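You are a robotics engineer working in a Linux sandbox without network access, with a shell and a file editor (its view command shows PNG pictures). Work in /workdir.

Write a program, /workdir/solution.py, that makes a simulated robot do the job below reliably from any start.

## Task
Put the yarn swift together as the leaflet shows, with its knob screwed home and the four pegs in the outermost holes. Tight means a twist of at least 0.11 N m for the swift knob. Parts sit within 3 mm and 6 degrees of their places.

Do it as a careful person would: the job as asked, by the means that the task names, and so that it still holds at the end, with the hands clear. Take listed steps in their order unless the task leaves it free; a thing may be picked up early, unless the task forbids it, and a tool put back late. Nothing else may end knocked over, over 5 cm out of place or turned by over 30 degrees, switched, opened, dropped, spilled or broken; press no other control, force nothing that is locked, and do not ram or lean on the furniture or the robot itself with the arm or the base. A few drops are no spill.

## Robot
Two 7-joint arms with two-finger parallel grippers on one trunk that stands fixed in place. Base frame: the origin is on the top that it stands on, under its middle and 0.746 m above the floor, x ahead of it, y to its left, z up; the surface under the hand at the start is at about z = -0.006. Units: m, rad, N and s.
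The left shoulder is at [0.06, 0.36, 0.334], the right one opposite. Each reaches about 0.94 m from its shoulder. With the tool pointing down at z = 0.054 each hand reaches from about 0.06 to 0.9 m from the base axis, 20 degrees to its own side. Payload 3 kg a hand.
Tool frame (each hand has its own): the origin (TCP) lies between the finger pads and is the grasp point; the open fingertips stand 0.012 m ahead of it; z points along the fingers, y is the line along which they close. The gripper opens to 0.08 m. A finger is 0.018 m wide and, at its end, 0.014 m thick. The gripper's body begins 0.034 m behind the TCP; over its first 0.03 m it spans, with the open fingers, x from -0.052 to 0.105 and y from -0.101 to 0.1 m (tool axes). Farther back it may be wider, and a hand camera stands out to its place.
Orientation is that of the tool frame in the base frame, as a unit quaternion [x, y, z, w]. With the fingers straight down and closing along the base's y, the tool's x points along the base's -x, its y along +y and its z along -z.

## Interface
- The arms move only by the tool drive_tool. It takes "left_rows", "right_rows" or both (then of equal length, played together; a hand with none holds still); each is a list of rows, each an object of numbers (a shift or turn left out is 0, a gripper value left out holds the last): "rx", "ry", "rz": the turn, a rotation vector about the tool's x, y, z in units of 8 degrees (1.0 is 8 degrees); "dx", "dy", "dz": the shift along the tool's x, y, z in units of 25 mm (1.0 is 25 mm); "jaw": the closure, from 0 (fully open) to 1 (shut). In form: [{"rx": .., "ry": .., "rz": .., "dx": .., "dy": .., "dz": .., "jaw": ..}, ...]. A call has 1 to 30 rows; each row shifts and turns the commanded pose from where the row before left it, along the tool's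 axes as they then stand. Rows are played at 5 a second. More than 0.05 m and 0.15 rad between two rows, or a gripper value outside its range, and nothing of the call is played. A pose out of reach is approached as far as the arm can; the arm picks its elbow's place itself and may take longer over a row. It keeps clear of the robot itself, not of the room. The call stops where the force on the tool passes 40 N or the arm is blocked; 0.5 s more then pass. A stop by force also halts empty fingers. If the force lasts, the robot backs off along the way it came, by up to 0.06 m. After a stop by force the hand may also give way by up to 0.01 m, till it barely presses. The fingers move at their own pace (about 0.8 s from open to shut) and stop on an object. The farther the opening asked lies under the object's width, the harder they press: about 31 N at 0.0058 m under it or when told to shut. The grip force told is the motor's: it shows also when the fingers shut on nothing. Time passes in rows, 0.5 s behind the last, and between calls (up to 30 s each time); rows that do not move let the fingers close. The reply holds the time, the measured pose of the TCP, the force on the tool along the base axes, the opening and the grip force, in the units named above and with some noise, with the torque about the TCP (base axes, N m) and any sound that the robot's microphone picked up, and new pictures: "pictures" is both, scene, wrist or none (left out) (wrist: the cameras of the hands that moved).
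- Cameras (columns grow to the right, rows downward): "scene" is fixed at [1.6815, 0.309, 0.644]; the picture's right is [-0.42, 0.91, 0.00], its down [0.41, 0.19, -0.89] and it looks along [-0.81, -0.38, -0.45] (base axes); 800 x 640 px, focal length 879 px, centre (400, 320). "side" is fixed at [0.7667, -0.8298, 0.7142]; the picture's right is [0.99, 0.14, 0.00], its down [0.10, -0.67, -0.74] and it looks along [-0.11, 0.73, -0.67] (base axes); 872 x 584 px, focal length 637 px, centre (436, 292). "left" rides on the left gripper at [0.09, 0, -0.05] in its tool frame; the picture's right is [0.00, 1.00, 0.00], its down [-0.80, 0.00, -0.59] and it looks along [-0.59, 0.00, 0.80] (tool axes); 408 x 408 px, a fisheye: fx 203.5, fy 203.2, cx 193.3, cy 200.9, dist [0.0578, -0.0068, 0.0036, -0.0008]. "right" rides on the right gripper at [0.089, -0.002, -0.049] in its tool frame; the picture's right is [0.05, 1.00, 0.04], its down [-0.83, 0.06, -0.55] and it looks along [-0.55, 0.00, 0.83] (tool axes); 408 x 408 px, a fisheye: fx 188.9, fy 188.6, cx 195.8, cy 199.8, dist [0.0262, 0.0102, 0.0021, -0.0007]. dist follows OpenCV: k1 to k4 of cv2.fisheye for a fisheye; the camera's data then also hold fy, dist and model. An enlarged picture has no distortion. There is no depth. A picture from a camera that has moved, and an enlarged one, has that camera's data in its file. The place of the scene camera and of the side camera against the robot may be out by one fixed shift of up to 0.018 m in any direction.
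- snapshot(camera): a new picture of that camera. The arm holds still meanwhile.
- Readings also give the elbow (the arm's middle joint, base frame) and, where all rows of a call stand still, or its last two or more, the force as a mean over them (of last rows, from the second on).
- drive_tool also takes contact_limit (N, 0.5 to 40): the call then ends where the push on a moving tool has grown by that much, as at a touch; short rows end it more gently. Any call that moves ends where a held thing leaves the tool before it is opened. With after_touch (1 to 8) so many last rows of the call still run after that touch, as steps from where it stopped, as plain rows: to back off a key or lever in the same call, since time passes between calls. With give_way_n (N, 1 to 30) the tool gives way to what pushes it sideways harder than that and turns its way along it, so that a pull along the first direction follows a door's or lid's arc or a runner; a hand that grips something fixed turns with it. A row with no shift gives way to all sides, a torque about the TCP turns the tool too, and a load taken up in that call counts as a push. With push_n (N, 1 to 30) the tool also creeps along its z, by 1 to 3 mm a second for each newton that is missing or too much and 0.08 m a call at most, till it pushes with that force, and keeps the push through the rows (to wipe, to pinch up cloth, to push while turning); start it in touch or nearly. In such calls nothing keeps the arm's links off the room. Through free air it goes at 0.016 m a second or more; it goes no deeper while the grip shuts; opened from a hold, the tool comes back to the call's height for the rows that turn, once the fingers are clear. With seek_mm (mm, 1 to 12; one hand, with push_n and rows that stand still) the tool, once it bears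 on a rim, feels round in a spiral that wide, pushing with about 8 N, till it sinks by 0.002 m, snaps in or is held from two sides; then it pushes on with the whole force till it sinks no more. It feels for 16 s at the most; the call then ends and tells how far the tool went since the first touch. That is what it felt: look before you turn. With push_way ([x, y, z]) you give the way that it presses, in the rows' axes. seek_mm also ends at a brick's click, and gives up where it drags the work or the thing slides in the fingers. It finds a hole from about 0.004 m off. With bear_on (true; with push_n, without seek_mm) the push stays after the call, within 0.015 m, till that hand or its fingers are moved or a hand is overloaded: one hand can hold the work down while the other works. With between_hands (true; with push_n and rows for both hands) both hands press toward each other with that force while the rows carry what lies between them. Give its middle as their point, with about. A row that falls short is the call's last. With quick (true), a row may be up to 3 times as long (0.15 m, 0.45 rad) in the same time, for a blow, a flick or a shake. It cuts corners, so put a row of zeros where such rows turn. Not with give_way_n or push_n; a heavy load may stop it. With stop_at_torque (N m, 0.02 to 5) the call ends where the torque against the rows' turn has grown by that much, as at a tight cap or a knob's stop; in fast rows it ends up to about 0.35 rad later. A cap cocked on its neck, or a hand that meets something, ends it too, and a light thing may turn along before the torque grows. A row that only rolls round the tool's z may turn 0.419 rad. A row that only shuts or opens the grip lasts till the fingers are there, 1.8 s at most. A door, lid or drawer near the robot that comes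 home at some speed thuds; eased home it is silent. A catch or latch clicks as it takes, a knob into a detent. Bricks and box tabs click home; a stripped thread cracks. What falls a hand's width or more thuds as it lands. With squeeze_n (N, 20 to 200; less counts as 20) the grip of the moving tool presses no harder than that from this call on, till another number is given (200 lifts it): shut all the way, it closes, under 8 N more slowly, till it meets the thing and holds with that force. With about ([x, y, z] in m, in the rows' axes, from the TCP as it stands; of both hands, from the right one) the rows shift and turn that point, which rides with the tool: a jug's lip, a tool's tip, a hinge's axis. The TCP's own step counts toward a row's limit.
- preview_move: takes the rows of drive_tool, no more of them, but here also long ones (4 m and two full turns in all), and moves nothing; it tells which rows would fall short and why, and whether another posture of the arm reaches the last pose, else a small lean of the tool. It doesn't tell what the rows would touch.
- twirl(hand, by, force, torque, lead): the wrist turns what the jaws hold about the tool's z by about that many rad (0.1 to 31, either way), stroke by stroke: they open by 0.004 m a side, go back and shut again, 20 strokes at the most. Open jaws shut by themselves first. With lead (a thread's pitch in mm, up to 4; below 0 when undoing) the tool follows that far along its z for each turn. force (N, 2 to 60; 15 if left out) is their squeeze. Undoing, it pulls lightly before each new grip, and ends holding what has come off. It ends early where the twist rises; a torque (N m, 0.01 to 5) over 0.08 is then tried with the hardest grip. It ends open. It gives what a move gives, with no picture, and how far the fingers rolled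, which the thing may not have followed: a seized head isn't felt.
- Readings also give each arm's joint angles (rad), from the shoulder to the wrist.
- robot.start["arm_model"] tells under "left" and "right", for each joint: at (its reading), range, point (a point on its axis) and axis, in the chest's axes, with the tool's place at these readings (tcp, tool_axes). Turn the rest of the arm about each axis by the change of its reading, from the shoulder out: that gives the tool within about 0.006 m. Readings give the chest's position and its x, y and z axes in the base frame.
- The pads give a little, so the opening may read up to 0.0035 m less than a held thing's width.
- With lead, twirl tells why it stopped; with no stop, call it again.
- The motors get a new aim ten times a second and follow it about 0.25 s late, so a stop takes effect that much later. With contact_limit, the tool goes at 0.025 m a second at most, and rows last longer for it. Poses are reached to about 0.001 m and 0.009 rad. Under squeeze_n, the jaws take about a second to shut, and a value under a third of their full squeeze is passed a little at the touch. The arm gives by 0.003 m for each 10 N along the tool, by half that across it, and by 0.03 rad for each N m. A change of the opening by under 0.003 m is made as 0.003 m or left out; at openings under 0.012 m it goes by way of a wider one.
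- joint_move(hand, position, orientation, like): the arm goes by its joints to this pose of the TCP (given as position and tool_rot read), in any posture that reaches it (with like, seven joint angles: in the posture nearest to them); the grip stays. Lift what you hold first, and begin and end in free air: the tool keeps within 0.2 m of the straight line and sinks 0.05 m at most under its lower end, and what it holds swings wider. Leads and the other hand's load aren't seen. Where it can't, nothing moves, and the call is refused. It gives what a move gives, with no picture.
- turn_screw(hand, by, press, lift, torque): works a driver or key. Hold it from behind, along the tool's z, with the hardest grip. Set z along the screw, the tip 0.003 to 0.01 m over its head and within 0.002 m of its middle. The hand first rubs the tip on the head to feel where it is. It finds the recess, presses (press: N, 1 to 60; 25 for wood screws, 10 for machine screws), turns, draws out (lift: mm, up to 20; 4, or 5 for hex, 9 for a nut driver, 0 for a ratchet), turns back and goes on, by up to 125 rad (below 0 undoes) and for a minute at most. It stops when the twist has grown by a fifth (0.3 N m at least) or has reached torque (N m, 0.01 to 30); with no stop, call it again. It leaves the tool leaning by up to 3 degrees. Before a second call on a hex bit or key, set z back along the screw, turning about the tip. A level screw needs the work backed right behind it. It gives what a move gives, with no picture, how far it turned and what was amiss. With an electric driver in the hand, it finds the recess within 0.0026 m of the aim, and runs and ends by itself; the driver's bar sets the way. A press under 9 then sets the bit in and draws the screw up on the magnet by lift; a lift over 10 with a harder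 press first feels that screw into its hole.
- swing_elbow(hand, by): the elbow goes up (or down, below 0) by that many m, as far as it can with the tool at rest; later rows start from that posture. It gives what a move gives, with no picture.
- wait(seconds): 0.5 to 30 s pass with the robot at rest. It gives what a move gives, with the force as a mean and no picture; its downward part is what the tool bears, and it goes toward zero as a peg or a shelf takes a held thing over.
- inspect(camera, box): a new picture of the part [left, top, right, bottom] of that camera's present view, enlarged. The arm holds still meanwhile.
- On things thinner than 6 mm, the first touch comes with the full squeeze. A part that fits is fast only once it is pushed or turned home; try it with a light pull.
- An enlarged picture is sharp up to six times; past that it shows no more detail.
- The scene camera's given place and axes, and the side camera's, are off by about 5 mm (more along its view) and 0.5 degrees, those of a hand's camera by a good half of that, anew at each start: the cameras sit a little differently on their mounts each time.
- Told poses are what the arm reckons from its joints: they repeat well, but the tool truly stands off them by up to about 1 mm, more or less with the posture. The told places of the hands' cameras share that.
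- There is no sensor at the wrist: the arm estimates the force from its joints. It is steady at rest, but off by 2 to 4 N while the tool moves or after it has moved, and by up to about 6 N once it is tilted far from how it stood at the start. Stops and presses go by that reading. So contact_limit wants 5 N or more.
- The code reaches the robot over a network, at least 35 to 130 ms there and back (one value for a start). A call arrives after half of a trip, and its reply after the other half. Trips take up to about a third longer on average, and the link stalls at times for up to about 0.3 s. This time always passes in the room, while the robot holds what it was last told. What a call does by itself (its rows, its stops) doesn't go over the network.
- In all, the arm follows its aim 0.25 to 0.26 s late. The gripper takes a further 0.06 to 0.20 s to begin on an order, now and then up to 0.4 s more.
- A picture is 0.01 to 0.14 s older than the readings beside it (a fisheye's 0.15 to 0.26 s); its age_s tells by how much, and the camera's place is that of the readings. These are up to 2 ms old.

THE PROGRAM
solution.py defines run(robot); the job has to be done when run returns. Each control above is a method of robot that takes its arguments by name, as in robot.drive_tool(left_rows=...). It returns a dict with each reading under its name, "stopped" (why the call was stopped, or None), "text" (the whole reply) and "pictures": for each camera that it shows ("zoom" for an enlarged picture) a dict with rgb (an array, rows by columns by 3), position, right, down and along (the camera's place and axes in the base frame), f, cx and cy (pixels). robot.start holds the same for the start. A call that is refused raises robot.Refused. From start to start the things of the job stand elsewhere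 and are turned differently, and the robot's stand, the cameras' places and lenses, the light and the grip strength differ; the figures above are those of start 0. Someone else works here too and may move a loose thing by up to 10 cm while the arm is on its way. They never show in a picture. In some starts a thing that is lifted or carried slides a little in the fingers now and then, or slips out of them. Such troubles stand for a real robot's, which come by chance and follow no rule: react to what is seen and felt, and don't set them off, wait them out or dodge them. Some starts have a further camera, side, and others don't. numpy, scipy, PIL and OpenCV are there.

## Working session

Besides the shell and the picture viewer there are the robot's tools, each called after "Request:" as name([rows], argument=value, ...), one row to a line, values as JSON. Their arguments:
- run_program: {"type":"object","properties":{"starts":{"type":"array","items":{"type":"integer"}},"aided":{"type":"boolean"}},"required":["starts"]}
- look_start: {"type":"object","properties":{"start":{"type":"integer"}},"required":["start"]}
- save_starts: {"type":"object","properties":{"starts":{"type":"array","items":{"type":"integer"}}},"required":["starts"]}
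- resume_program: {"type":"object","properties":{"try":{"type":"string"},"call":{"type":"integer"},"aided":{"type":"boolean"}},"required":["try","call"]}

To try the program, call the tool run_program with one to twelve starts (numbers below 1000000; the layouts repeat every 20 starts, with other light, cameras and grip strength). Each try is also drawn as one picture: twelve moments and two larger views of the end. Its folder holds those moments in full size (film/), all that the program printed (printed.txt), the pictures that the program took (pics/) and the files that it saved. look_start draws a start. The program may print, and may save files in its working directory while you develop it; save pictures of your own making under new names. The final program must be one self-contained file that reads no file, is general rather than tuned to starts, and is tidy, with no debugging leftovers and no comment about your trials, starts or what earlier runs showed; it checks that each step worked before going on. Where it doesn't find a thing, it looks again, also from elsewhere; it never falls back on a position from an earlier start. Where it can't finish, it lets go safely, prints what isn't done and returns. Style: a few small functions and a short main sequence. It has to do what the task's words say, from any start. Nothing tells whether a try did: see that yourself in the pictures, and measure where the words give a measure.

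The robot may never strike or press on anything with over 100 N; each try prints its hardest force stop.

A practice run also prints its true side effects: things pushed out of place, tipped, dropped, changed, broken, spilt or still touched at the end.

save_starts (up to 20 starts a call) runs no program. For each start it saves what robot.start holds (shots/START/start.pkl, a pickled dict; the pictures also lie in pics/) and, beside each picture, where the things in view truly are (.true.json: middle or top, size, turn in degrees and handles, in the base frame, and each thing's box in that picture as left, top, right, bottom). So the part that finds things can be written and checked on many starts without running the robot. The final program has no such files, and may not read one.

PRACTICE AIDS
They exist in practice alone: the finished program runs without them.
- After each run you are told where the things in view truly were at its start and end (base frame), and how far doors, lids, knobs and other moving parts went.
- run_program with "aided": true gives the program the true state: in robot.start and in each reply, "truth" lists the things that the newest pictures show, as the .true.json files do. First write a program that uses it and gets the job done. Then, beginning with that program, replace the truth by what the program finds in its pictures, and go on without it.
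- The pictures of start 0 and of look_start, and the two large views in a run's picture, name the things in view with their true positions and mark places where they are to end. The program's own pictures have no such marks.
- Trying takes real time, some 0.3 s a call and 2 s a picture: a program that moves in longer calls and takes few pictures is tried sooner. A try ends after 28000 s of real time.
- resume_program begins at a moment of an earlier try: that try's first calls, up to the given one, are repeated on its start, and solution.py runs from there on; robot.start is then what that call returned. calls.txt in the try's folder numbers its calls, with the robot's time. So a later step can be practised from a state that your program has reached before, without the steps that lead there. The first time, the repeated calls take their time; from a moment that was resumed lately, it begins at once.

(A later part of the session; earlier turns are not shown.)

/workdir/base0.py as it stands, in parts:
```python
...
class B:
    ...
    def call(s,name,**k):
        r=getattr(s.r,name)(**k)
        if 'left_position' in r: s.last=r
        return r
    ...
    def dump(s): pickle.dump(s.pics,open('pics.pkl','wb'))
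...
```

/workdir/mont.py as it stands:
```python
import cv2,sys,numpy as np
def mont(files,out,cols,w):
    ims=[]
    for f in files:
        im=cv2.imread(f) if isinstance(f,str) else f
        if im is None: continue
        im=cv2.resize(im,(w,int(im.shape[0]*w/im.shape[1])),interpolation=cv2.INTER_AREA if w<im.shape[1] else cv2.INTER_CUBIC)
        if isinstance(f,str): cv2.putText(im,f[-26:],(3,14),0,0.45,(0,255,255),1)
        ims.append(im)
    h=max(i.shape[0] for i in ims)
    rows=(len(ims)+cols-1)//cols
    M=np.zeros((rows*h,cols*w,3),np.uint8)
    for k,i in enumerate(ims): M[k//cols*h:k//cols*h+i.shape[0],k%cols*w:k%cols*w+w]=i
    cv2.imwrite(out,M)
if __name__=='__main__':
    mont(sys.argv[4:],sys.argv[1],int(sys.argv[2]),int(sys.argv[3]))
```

View /workdir/v/a.png

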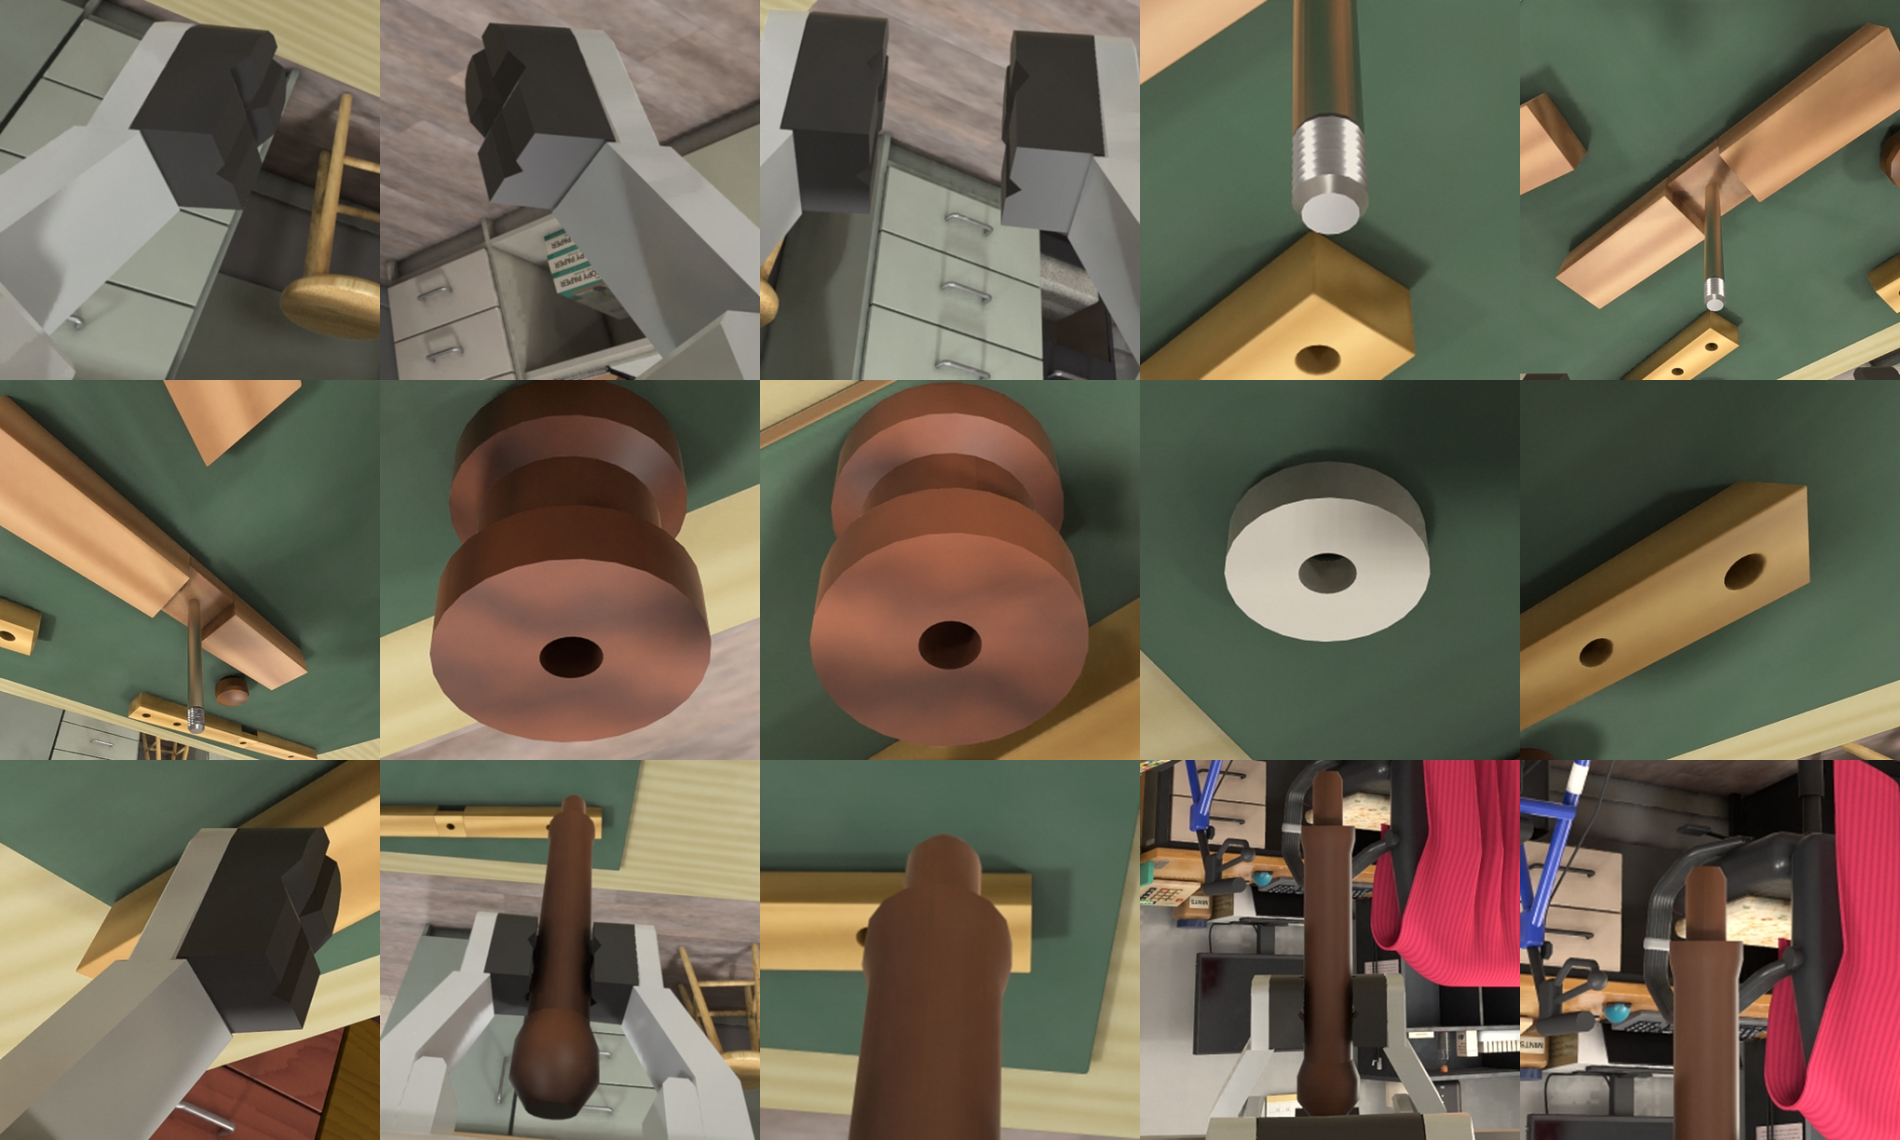

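```bash
mkdir -p /workdir/src && cd /workdir && cat > src/10_geometry.py <<'E'
"""Assemble the yarn swift: feet, spacer, arms, ring, knob and four pegs.

Every part is found by fitting its edges to pictures of the hand cameras, is measured
again in the fingers, is lowered into place by touch and is then checked by sight.
"""
import itertools
from collections import namedtuple

import cv2
import numpy as np
from numpy.linalg import inv, norm
from scipy import ndimage
from scipy.spatial.transform import Rotation

MM = 0.001
DEG = np.pi / 180
X, Y, Z = np.eye(3)
RANDOM = np.random.default_rng(0)


# ---------------------------------------------------------------- poses (4 x 4 matrices)

def shift(vector):
    pose = np.eye(4)
    pose[:3, 3] = vector
    return pose


def turn(rotvec):
    pose = np.eye(4)
    pose[:3, :3] = cv2.Rodrigues(np.asarray(rotvec, float))[0]
    return pose


def turn_about(point, rotvec):
    return shift(point) @ turn(rotvec) @ shift(-np.asarray(point))


def rotvec_of(pose):
    return Rotation.from_matrix(pose[:3, :3]).as_rotvec()


def apply(pose, points):
    return np.asarray(points) @ pose[:3, :3].T + pose[:3, 3]


def unit(vectors):
    return vectors / (norm(vectors, axis=-1, keepdims=True) + 1e-12)


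def swing(start, end):
    """The shortest rotation vector that takes one direction to another."""
    axis = np.cross(start, end)
    return unit(axis) * np.arctan2(norm(axis), np.dot(start, end))


def heading(vector):
    return np.arctan2(vector[1], vector[0])


def wrap(angle, period=2 * np.pi):
    return (angle + period / 2) % period - period / 2


# ---------------------------------------------------------------- shapes

def edge_rows(points, tangents, faces_a, faces_b, sharp):
    """Edge samples: point, tangent, the normals of both faces and whether it is a crease."""
    columns = [np.broadcast_to(c, points.shape) for c in (points, tangents, faces_a, faces_b)]
    return np.column_stack(columns + [np.full(len(points), sharp)])


def box_edges(low, high):
    corners, axes = np.array([low, high], float), np.eye(3)
    for along, i, j in itertools.product(range(3), (0, 1), (0, 1)):
        a, b = (along + 1) % 3, (along + 2) % 3
        length = high[along] - low[along]
        count = int(1.7 * np.sqrt(length)) + 1
        steps = low[along] + length * (np.arange(count) + 0.5) / count
        points = np.outer(steps, axes[along]) + corners[i, a] * axes[a] + corners[j, b] * axes[b]
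        yield edge_rows(points, axes[along], (2 * i - 1) * axes[a], (2 * j - 1) * axes[b], True)


def spokes(count, phase=0.0):
    angles = 2 * np.pi * (np.arange(count) + phase) / count
    return np.outer(np.cos(angles), X) + np.outer(np.sin(angles), Y)


def hole_edges(x, z, radius, facing):
    out = spokes(20)
    return edge_rows(x * X + z * Z + radius * out, np.cross(Z, out), facing * Z, facing * Z, True)


def turned_edges(profile, sides):
    """Edges of a body turned about z; the profile lists (radius, height) from below."""
    corner, facet = spokes(sides), spokes(sides, 0.5)
    flat = np.cos(np.pi / sides)
    below = np.broadcast_to(-Z, facet.shape)
    for (r, z), (r_next, z_next) in zip(profile, [*profile[1:], (0, profile[-1][1])]):
        above = unit((z_next - z) * facet + (r - r_next) * flat * Z)
        rim, rim_next = r * corner + z * Z, r_next * corner + z_next * Z
        sharp = above[0] @ below[0] < np.cos(40 * DEG)
        for share in (np.arange(48 // sides) + 0.5) / (48 // sides):
            points = rim + share * (np.roll(rim, -1, 0) - rim)
            yield edge_rows(points, np.cross(Z, facet), below, above, sharp)
        count = int(np.ceil(2.3 * np.sqrt(z_next - z)))
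        for share in (np.arange(count) + 0.5) / max(count, 1):
            points = rim + share * (rim_next - rim)
            yield edge_rows(points, unit(rim_next - rim), np.roll(above, 1, 0), above, False)
        below = above


class Shape:
    """A solid of boxes and a turned profile, with the mouths of its holes (all in mm)."""

    def __init__(self, boxes=(), profile=(), sides=48, holes=()):
        self.boxes, self.profile, self.holes = np.array(boxes), np.array(profile), holes
        rows = [edge for box in boxes for edge in box_edges(*box)]
        rows += turned_edges(profile, sides) if profile else []
        rows = np.vstack(rows)
        step = 0.2 * (rows[:, 6:9] - rows[:, 9:12])
        seam = self.in_boxes(rows[:, :3] + step) | self.in_boxes(rows[:, :3] - step)
        rows = np.vstack([rows[~seam]] + [hole_edges(*hole) for hole in holes])
        self.points, self.tangents, self.faces_a, self.faces_b = np.hsplit(rows[:, :12], 4)
        self.sharp = rows[:, 12] > 0
        self.low, self.high = self.points.min(0), self.points.max(0)

    def in_boxes(self, points, margin=0.0):
        inside = np.zeros(points.shape[:-1], bool)
        for low, high in self.boxes:
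            inside |= ((points > low - margin) & (points < high + margin)).all(-1)
        return inside

    def hides(self, points, eye, margin):
        """Whether the solid, grown by the margin, lies between each point and the eye."""
        rays = unit(eye - points) + 1e-9
        hidden = np.zeros(len(points), bool)

        def crossing(low, high):
            a, b = (low - margin - points) / rays, (high + margin - points) / rays
            return (np.minimum(a, b).max(1).clip(0),
                    np.minimum(np.maximum(a, b).min(1), norm(eye - points, axis=1)))

        for box in self.boxes:
            hidden |= np.less(*crossing(*box))
        if len(self.profile):
            radii, heights = self.profile.T
            side = radii.max() * (X + Y)
            near, far = crossing(heights[0] * Z - side, heights[-1] * Z + side)
            met = near < far
            depths = np.linspace(near[met], far[met], 24)[..., None]
            x, y, z = np.moveaxis(points[met] + depths * rays[met], -1, 0)
            hidden[met] |= (np.hypot(x, y) < np.interp(z, heights, radii) + margin).any(0)
        return hidden


class Part:
    """A shape of some size at a pose in the base frame."""

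    def __init__(self, name, shape, pose, scale):
        self.name, self.shape, self.pose, self.scale = name, shape, pose, scale

    def at(self, pose):
        return Part(self.name, self.shape, pose, self.scale)

    def point(self, local):
        return apply(self.pose, np.asarray(local) * self.scale * MM)

    def local(self, points):
        return apply(inv(self.pose), points) / (self.scale * MM)

    @property
    def centre(self):
        return self.point((self.shape.low + self.shape.high) / 2)

    @property
    def cloud(self):
        return self.point(self.shape.points)

    def hides(self, points, eye, margin):
        return self.shape.hides(self.local(points), self.local(eye), margin)

    def outline(self, eye, others=()):
        """Indices of the edge samples that show as lines when seen from the eye."""
        shape = self.shape
        rays = unit(self.local(eye) - shape.points)
        a, b = (rays * shape.faces_a).sum(1), (rays * shape.faces_b).sum(1)
        seen = np.flatnonzero(np.where(shape.sharp, np.maximum(a, b) > 0.1, a * b < 0))
        for part, margin in [(self, -0.15)] + [(other, 0.3) for other in others]:
            seen = seen[~part.hides(self.point(shape.points[seen]), eye, margin)]
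        return seen
E
cat > dev_dims.py <<'E'
exec(open('src/10_geometry.py').read())
import pickle
class V:
    def __init__(s,p):
        s.p=p; s.img=np.sqrt(cv2.GaussianBlur(p['rgb'].astype(np.float32),(0,0),0.7)+10) if 0 else cv2.GaussianBlur(p['rgb'].astype(np.float32),(0,0),0.7)
        T=np.eye(4); T[:3,:3]=Rotation.from_matrix(np.c_[p['right'],p['down'],p['along']]).as_matrix(); T[:3,3]=p['position']; s.told=T
        s.fix=np.eye(4); s.off=np.zeros(3); s.f=p['f']; s.station=tuple(np.round(p[p['hand']][0],2))+tuple(np.round(p[p['hand']][1][0],1))
        s.tool=np.eye(4); s.tool[:3,3],s.tool[:3,:3]=p[p['hand']]
    @property
    def pose(s): return shift(s.off)@s.told@s.fix
    def project(s,P):
        Q=apply(inv(s.pose),P); return Q[...,:2]/Q[...,2:]*s.f+[s.p['cx'],s.p['cy']]
def measure(part,v,span,K=20):
    eye=v.pose[:3,3]; idx=part.outline(eye); P=part.point(part.shape.points[idx]); uv=v.project(P)
    ok=((uv>4)&(uv<403)).all(1); idx,P=idx[ok],P[ok]
    T=part.shape.tangents[idx]@part.pose[:3,:3].T; ray=unit(P-eye); g=unit(np.cross(ray,T))
    px=MM/norm(v.project(P+g*MM)-v.project(P),axis=1)
    step=np.maximum(span/K,0.6*px); o=np.outer(step,np.arange(-K,K+1))
    prof=0
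    for t in (-2,0,2):
        uv=v.project(P[:,None]+o[...,None]*g[:,None]+(T*px[:,None]*t)[:,None]).astype(np.float32)
        prof=prof+cv2.remap(v.img,uv,None,cv2.INTER_LINEAR,borderMode=cv2.BORDER_REPLICATE)/3
    d=norm(prof[:,2:]-prof[:,:-2],axis=2); lum=norm(prof[:,2:-2],axis=2)
    l,m,r=d[:,:-2],d[:,1:-1],d[:,2:]
    pk=(m>l)&(m>=r); sub=np.where(pk,0.5*(l-r)/np.minimum(l+r-2*m,-1e-6),0)
    c=m/(lum+40); st=pk*c**2/(c**2+0.04**2)
    return idx,P,g,px,o[:,2:-2]+sub*step[:,None],st
def bundle(make,par,free,part,views,spans,mount=False,scale=False,st_sig=0.3*MM,pose_sig=(.01,.2),verbose=True,lock=False):
    sts=sorted(set(v.station for v in views))
    for span in spans:
        part.shape=make(**par); D=[(make(**{**par,k:par[k]+1e-4}).points-part.shape.points)/1e-4 for k in free]
        Js,O,S,PX=[],[],[],[]
        c=part.centre
        for v in views:
            idx,P,g,px,o,st=measure(part,v,span); C=v.pose
            N=np.zeros((len(P),3*len(sts))); k=sts.index(v.station); N[:,3*k:3*k+3]=-g
            Js.append(np.column_stack([g,np.cross(P-c,g),((P-part.pose[:3,3])*g).sum(1),-g@C[:3,:3],-np.cross(P-C[:3,3],g)@C[:3,:3],N]+[((d[idx]@part.pose[:3,:3].T)*g).sum(1)*part.scale*MM for d in D]))
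            O.append(o);S.append(st);PX.append(px)
        J,O,S,PX=map(np.concatenate,(Js,O,S,PX))
        sig=np.r_[[pose_sig[0]]*3,[pose_sig[1]]*3,0.03 if scale else 1e-9,[0.003 if mount else 1e-9]*3,[0.005 if mount else 1e-9]*3,[st_sig]*3*len(sts),[1.0]*len(free)]
        if lock: sig[3:5]=1e-9
        cur=np.zeros(len(sig)); cur[7:10]=views[0].fix[:3,3]*mount; cur[10:13]=rotvec_of(views[0].fix)*mount
        for v in views: k=sts.index(v.station); cur[13+3*k:16+3*k]=v.off
        x=np.zeros(len(sig))
        for f in (0.5,0.4,0.3,0.25,0.2,0.15,0.15):
            sg=np.maximum(span*f,1.0*PX); r=O-(J@x)[:,None]
            w=S*np.exp(-0.5*(r/sg[:,None])**2); tot=w.sum(1); tgt=(w*O).sum(1)/(tot+1e-9); W=tot/(tot+0.3)/sg**2
            H=J.T@(J*W[:,None])+np.diag(sig**-2.); x=np.linalg.solve(H,J.T@(W*tgt)-cur/sig**2)
        part.pose=shift(x[:3])@turn_about(c,x[3:6])@part.pose; part.scale*=1+x[6]
        for v in views:
            v.fix=v.fix@shift(x[7:10])@turn(x[10:13]); k=sts.index(v.station); v.off=v.off+x[13+3*k:16+3*k]
        for k,d in zip(free,x[13+3*len(sts):]): par[k]+=d
    res=(tgt-J@x)/PX; g=tot>0.3
    if verbose:
        print(part.name,'n',len(J),'support',round(g.mean(),2),'rms px',res[g].std().round(2),'pos',(part.pose[:3,3]*1000).round(2),'zaxis',(part.pose[:2,2]/DEG).round(2),'yaw',round(heading(part.pose[:3,0])/DEG,2),'scale',round(part.scale,4),{k:round(float(par[k]),2) for k in free})
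        if mount: print(' mount',(views[0].fix[:3,3]*1000).round(2),(rotvec_of(views[0].fix)/DEG).round(2))
        print(' offs',[tuple((o*1000).round(2).tolist()) for o in {v.station:v.off for v in views}.values()])
def draw(part,v,k=2):
    im=cv2.resize(v.p['rgb'][...,::-1],None,fx=k,fy=k,interpolation=cv2.INTER_CUBIC)
    for u in v.project(part.point(part.shape.points[part.outline(v.pose[:3,3])])):
        if abs(u).max()<2000: cv2.circle(im,tuple((((u+.5)*k-.5)*16).astype(int).tolist()),24,(255,255,0),-1,cv2.LINE_AA,4)
    return im
def foot(L,W,H,N,F,R,top,rt,ch):
    return Shape([((-L/2,-W/2,0),(-N/2,W/2,H)),((N/2,-W/2,0),(L/2,W/2,H)),((-N/2,-W/2,0),(N/2,W/2,F))],[(R,12),(R,top-ch),(rt,top)])
E
cat > t1.py <<'E'
from dev_dims import *
from mont import mont
P=pickle.load(open('runs/007_start3/pics.pkl','rb'))
vs=[V(p) for p in P if p['tag']=='spindle foot']
par=dict(L=220,W=36,H=24,N=37.1,F=12,R=4,top=101,rt=2.8,ch=1.6)
part=Part('foot',None,shift([0.515,-0.132,-0.001])@turn(59*DEG*Z),216/220)
bundle(foot,par,[],part,vs,np.array([8,6,4,3,2,1.5])*MM,mount=True,scale=True)
bundle(foot,par,list(par)[1:],part,vs,np.array([1.5,1,1,.7,.5,.5])*MM,mount=True,scale=True)
mont([draw(part,v) for v in vs[:2]+vs[6:10]],'v/a.png',3,620)
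pickle.dump((vs[0].fix,part.scale),open('cal3.pkl','wb'))
E
time python3 t1.py
```

```text
Traceback (most recent call last):
AttributeError: 'tuple' object has no attribute 'ndim'

During handling of the above exception, another exception occurred:

Traceback (most recent call last):
  File "/workdir/t1.py", line 4, in <module>
    vs=[V(p) for p in P if p['tag']=='spindle foot']
        ~^^^
  File "/workdir/dev_dims.py", line 6, in __init__
    T=np.eye(4); T[:3,:3]=Rotation.from_matrix(np.c_[p['right'],p['down'],p['along']]).as_matrix(); T[:3,3]=p['position']; s.told=T
                                               ~~~~~^^^^^^^^^^^^^^^^^^^^^^^^^^^^^^^^^
ValueError: setting an array element with a sequence. The requested array has an inhomogeneous shape after 2 dimensions. The detected shape was (2, 3) + inhomogeneous part.

real	0m0.372s
user	0m0.456s
sys	0m0.064s
```

View /workdir/v/a.png

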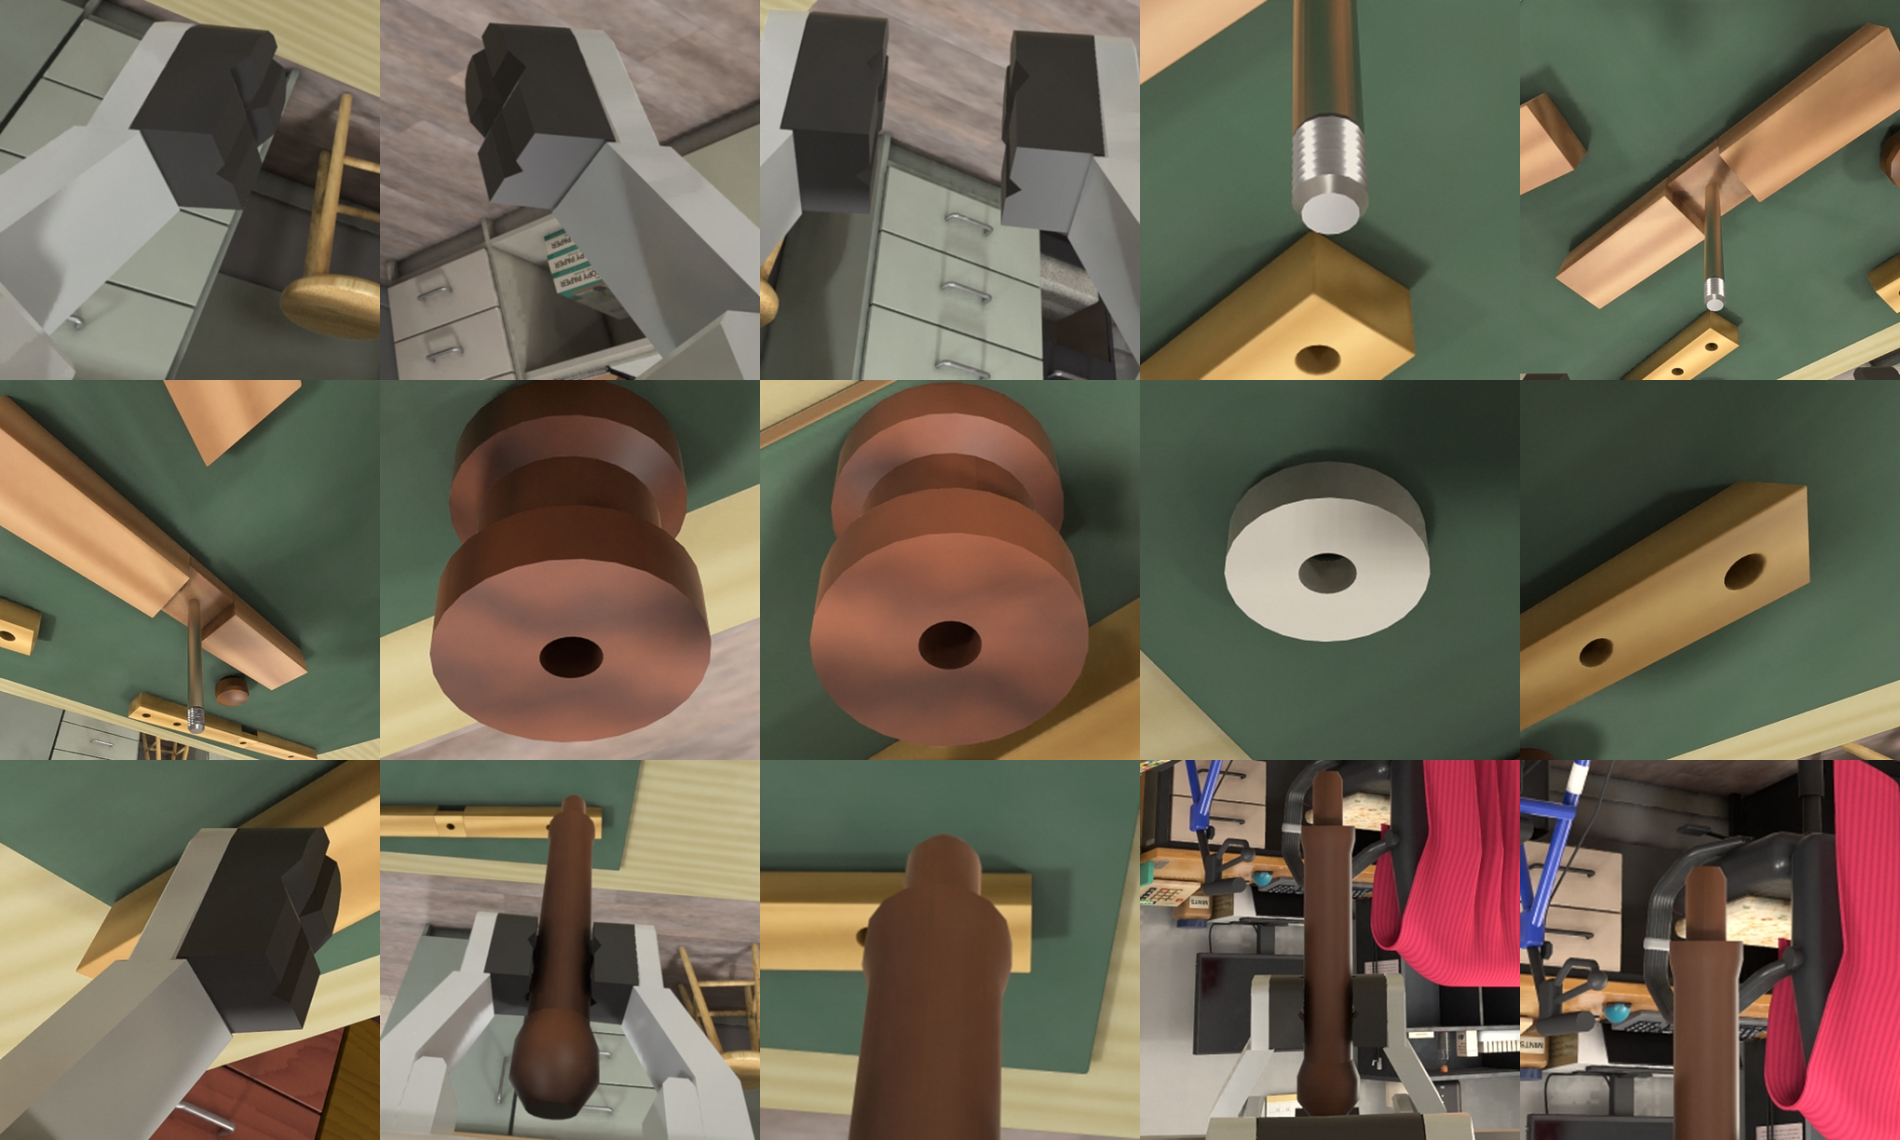

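```bash
cd /workdir; sed -i "s/np.c_\[p\['right'\],p\['down'\]/np.c_[np.cross(p['down'],p['along']),p['down']/" dev_dims.py; time python3 t1.py 2>&1 | tail -12
```

```text
foot n 2830 support 0.95 rms px 0.71 pos [ 515.03 -131.7    -0.88] zaxis [-0.   -0.02] yaw 59.18 scale 0.9759 {}
 mount [ 0.47 -1.12 -0.01] [-0.45  0.13  0.11]
 offs [(-0.02, -0.1, -0.04), (-0.32, 0.39, -0.01), (0.15, -0.04, 0.15), (0.2, -0.05, 0.32), (0.17, 0.03, -0.15), (-0.13, 0.02, -0.27), (-0.06, -0.25, -0.01)]
Traceback (most recent call last):
  File "/workdir/t1.py", line 8, in <module>
    bundle(foot,par,list(par)[1:],part,vs,np.array([1.5,1,1,.7,.5,.5])*MM,mount=True,scale=True)
    ~~~~~~^^^^^^^^^^^^^^^^^^^^^^^^^^^^^^^^^^^^^^^^^^^^^^^^^^^^^^^^^^^^^^^^^^^^^^^^^^^^^^^^^^^^^^
  File "/workdir/dev_dims.py", line 31, in bundle
    part.shape=make(**par); D=[(make(**{**par,k:par[k]+1e-4}).points-part.shape.points)/1e-4 for k in free]
                                ~~~~~~~~~~~~~~~~~~~~~~~~~~~~~~~~~~~~^~~~~~~~~~~~~~~~~~
ValueError: operands could not be broadcast together with shapes (1594,3) (1598,3) 
real	0m0.523s
user	0m0.874s
sys	0m0.081s
```

```bash
cd /workdir; sed -i "s/top=101,rt=2.8,ch=1.6/top=101.03,rt=2.8,ch=1.63/; s/F=12,/F=11.7,/" t1.py; time python3 t1.py 2>&1 | tail -3
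```

```text
foot n 2976 support 0.94 rms px 0.29 pos [ 515.03 -131.62   -1.13] zaxis [ 0.01 -0.03] yaw 59.27 scale 0.98 {'W': 35.83, 'H': 23.84, 'N': 37.31, 'F': 11.72, 'R': 3.98, 'top': 101.53, 'rt': 2.99, 'ch': 1.8}
 mount [ 0.37 -0.23 -0.79] [-0.21  0.17  0.05]
 offs [(-0.04, 0.02, -0.01), (-0.15, 0.08, -0.01), (0.12, 0.01, 0.13), (0.08, -0.07, 0.18), (0.0, 0.03, 0.02), (-0.06, 0.08, -0.3), (0.05, -0.16, -0.0)]
real	0m1.140s
user	0m1.885s
sys	0m0.117s
```

View /workdir/v/a.png

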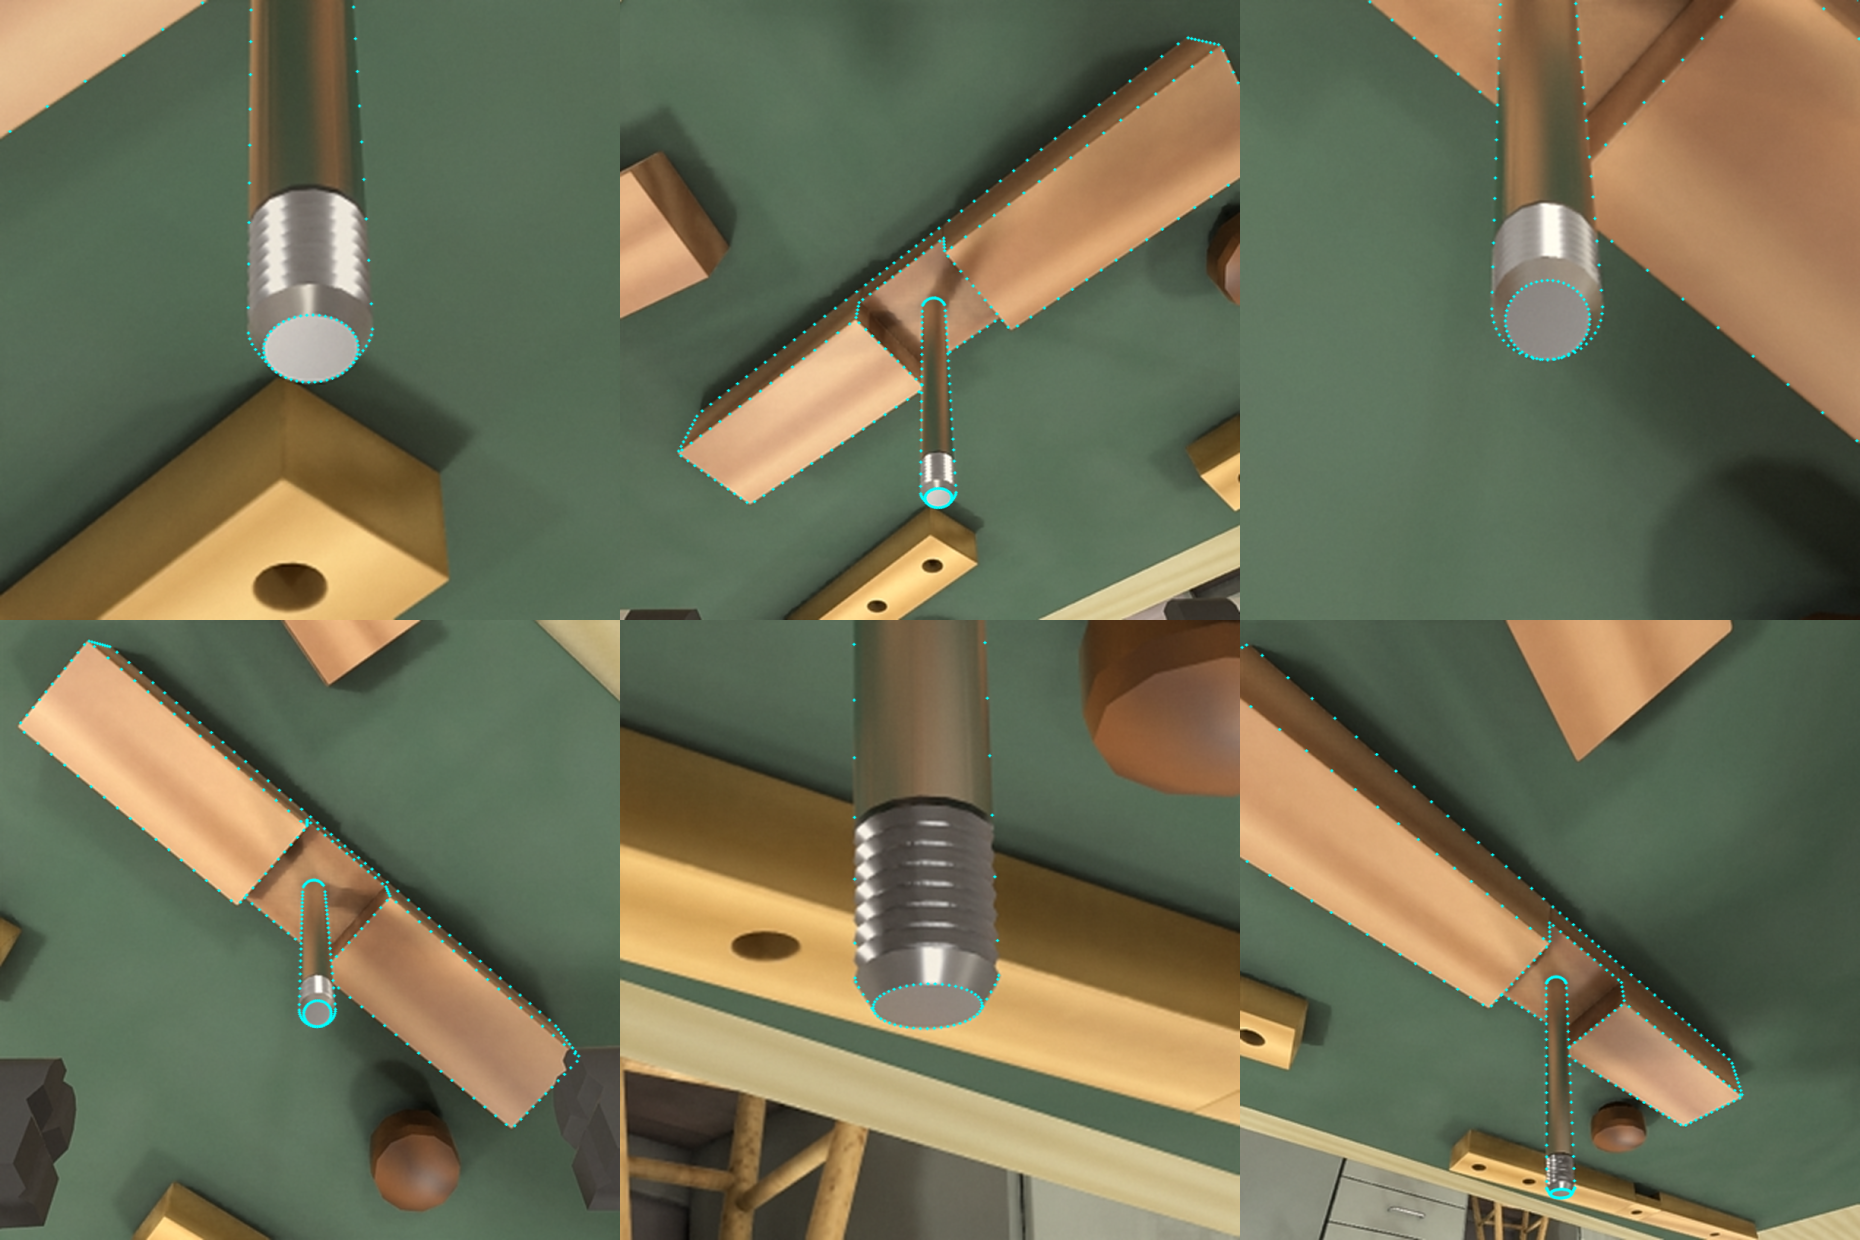

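```bash
cd /workdir; cat >> dev_dims.py <<'E'
def spacer(R,z1,r,z2,z3,z4,H,h): return Shape(profile=[(R,0),(R,z1),(r,z2),(r,z3),(R,z4),(R,H)],holes=[(0,H,h,1)])
def ring(R,H,h): return Shape(profile=[(R,0),(R,H)],holes=[(0,H,h,1)])
def arm(L,W,H,N,F,h0,h1,x1,x2): return Shape([((-L/2,-W/2,0),(-N/2,W/2,H)),((N/2,-W/2,0),(L/2,W/2,H)),((-N/2,-W/2,0),(N/2,W/2,F))],holes=[(0,F,h0,1)]+[(x,H,h1,1) for x in (-x2,-x1,x1,x2)])
def knob(r0,z1,R,z2,z3,r4,H): return Shape(profile=[(r0,0),(r0,z1),(R,z2),(R,z3),(r4,H)],sides=12)
def peg(r0,r1,z1,z2,r2,z3,r4,z4,z5,r6,z6,r7,H): return Shape(profile=[(r0,0),(r1,z1),(r1,z2),(r2,z2),(r2,z3),(r4,z4),(r4,z5),(r6,z6),(r7,H)])
E
cat > t2.py <<'E'
from dev_dims import *
from mont import mont
P=pickle.load(open('runs/007_start3/pics.pkl','rb'))
vs=[V(p) for p in P if p['tag']=='spindle foot']
par=dict(L=220,W=36,H=24,N=37.2,F=11.8,R=4,top=101.2,rt=3,ch=1.8)
part=Part('foot',None,shift([0.515,-0.132,-0.001])@turn(59*DEG*Z),216/220)
bundle(foot,par,[],part,vs,np.array([8,6,4,3,2,1.5,1,1,.7,.5])*MM,mount=True,scale=True)
fix,sc=vs[0].fix,0.982
def views(tag):
    vs=[V(p) for p in P if p['tag']==tag]
    for v in vs: v.fix=fix
    return vs
ims=[]
A=np.array([5,4,3,2,1.5])*MM;B=np.array([3,2,2,1.5,1.5,1,1,.7,.5,.5,.4])*MM
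def do(tag,make,par,free,pose,show,sel=None):
    vs=views(tag); vs=[vs[i] for i in sel] if sel else vs
    part=Part(tag,None,pose,sc)
    bundle(make,par,[],part,vs,A,verbose=False,lock=True); bundle(make,par,free or list(par),part,vs,B,st_sig=.1*MM,lock=True)
    ims.extend(draw(part,vs[i]) for i in show)
do('turned spacer',spacer,dict(R=20,z1=10,r=14.5,z2=14,z3=26,z4=30,H=40,h=4.5),['R','z1','r','z2','z4','H','h'],shift([0.584,-0.349,-0.001]),[1])
do('nylon ring',ring,dict(R=16,H=8,h=4.5),None,shift([0.384,-0.461,-0.001]),[1])
do('swift knob',knob,dict(r0=11,z1=6,R=17,z2=9,z3=19,r4=11,H=23),['r0','R','z2','z3','r4','H'],shift([0.61,-0.076,-0.001])@turn(109*DEG*Z),[0,1])
do('swift arm',arm,dict(L=330,W=30,H=18,N=31.2,F=8.8,h0=4.5,h1=4.5,x1=115,x2=150),None,shift([0.504,-0.389,-0.001])@turn(68*DEG*Z),[0,1])
mont(ims,'v/a.png',3,620)
E
python3 t2.py
```

```text
foot n 2976 support 0.94 rms px 0.33 pos [ 515.04 -131.69   -0.8 ] zaxis [ 0.   -0.02] yaw 59.23 scale 0.9756 {}
 mount [ 0.38 -0.95 -0.18] [-0.42  0.15  0.07]
 offs [(-0.01, -0.09, -0.02), (-0.29, 0.38, -0.01), (0.18, -0.02, 0.11), (0.16, -0.08, 0.28), (0.11, 0.01, -0.06), (-0.12, 0.06, -0.3), (-0.03, -0.25, -0.01)]
turned spacer n 601 support 0.96 rms px 0.36 pos [ 584.05 -348.63   -1.44] zaxis [-0. -0.] yaw -13.21 scale 0.982 {'R': 19.94, 'z1': 10.03, 'r': 14.92, 'z2': 13.98, 'z4': 29.92, 'H': 39.95, 'h': 4.52}
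 offs [(0.01, 0.05, 0.01), (0.01, -0.01, -0.05), (-0.02, -0.04, 0.04)]
nylon ring n 306 support 1.0 rms px 0.23 pos [ 383.8  -460.81   -1.24] zaxis [ 0. -0.] yaw 40.62 scale 0.982 {'R': 15.98, 'H': 7.97, 'h': 4.51}
 offs [(0.04, -0.01, 0.04), (-0.04, 0.0, -0.01), (-0.0, 0.01, -0.03)]
swift knob n 79 support 0.54 rms px 0.7 pos [610.38 -76.03   2.15] zaxis [ 0. -0.] yaw 110.22 scale 0.982 {'r0': 14.58, 'R': 16.85, 'z2': 9.2, 'z3': 19.0, 'r4': 11.0, 'H': 23.0}
 offs [(0.0, 0.01, -0.0), (0.01, 0.02, 0.01), (-0.01, -0.03, -0.0)]
swift arm n 768 support 0.8 rms px 0.61 pos [ 504.02 -389.07   -0.83] zaxis [-0. -0.] yaw 67.88 scale 0.982 {'L': 328.86, 'W': 29.64, 'H': 17.56, 'N': 31.36, 'F': 8.43, 'h0': 4.82, 'h1': 4.8, 'x1': 109.58, 'x2': 149.77}
 offs [(-0.26, -0.06, 0.35), (0.05, 0.22, -0.07), (0.21, -0.16, -0.28)]
```

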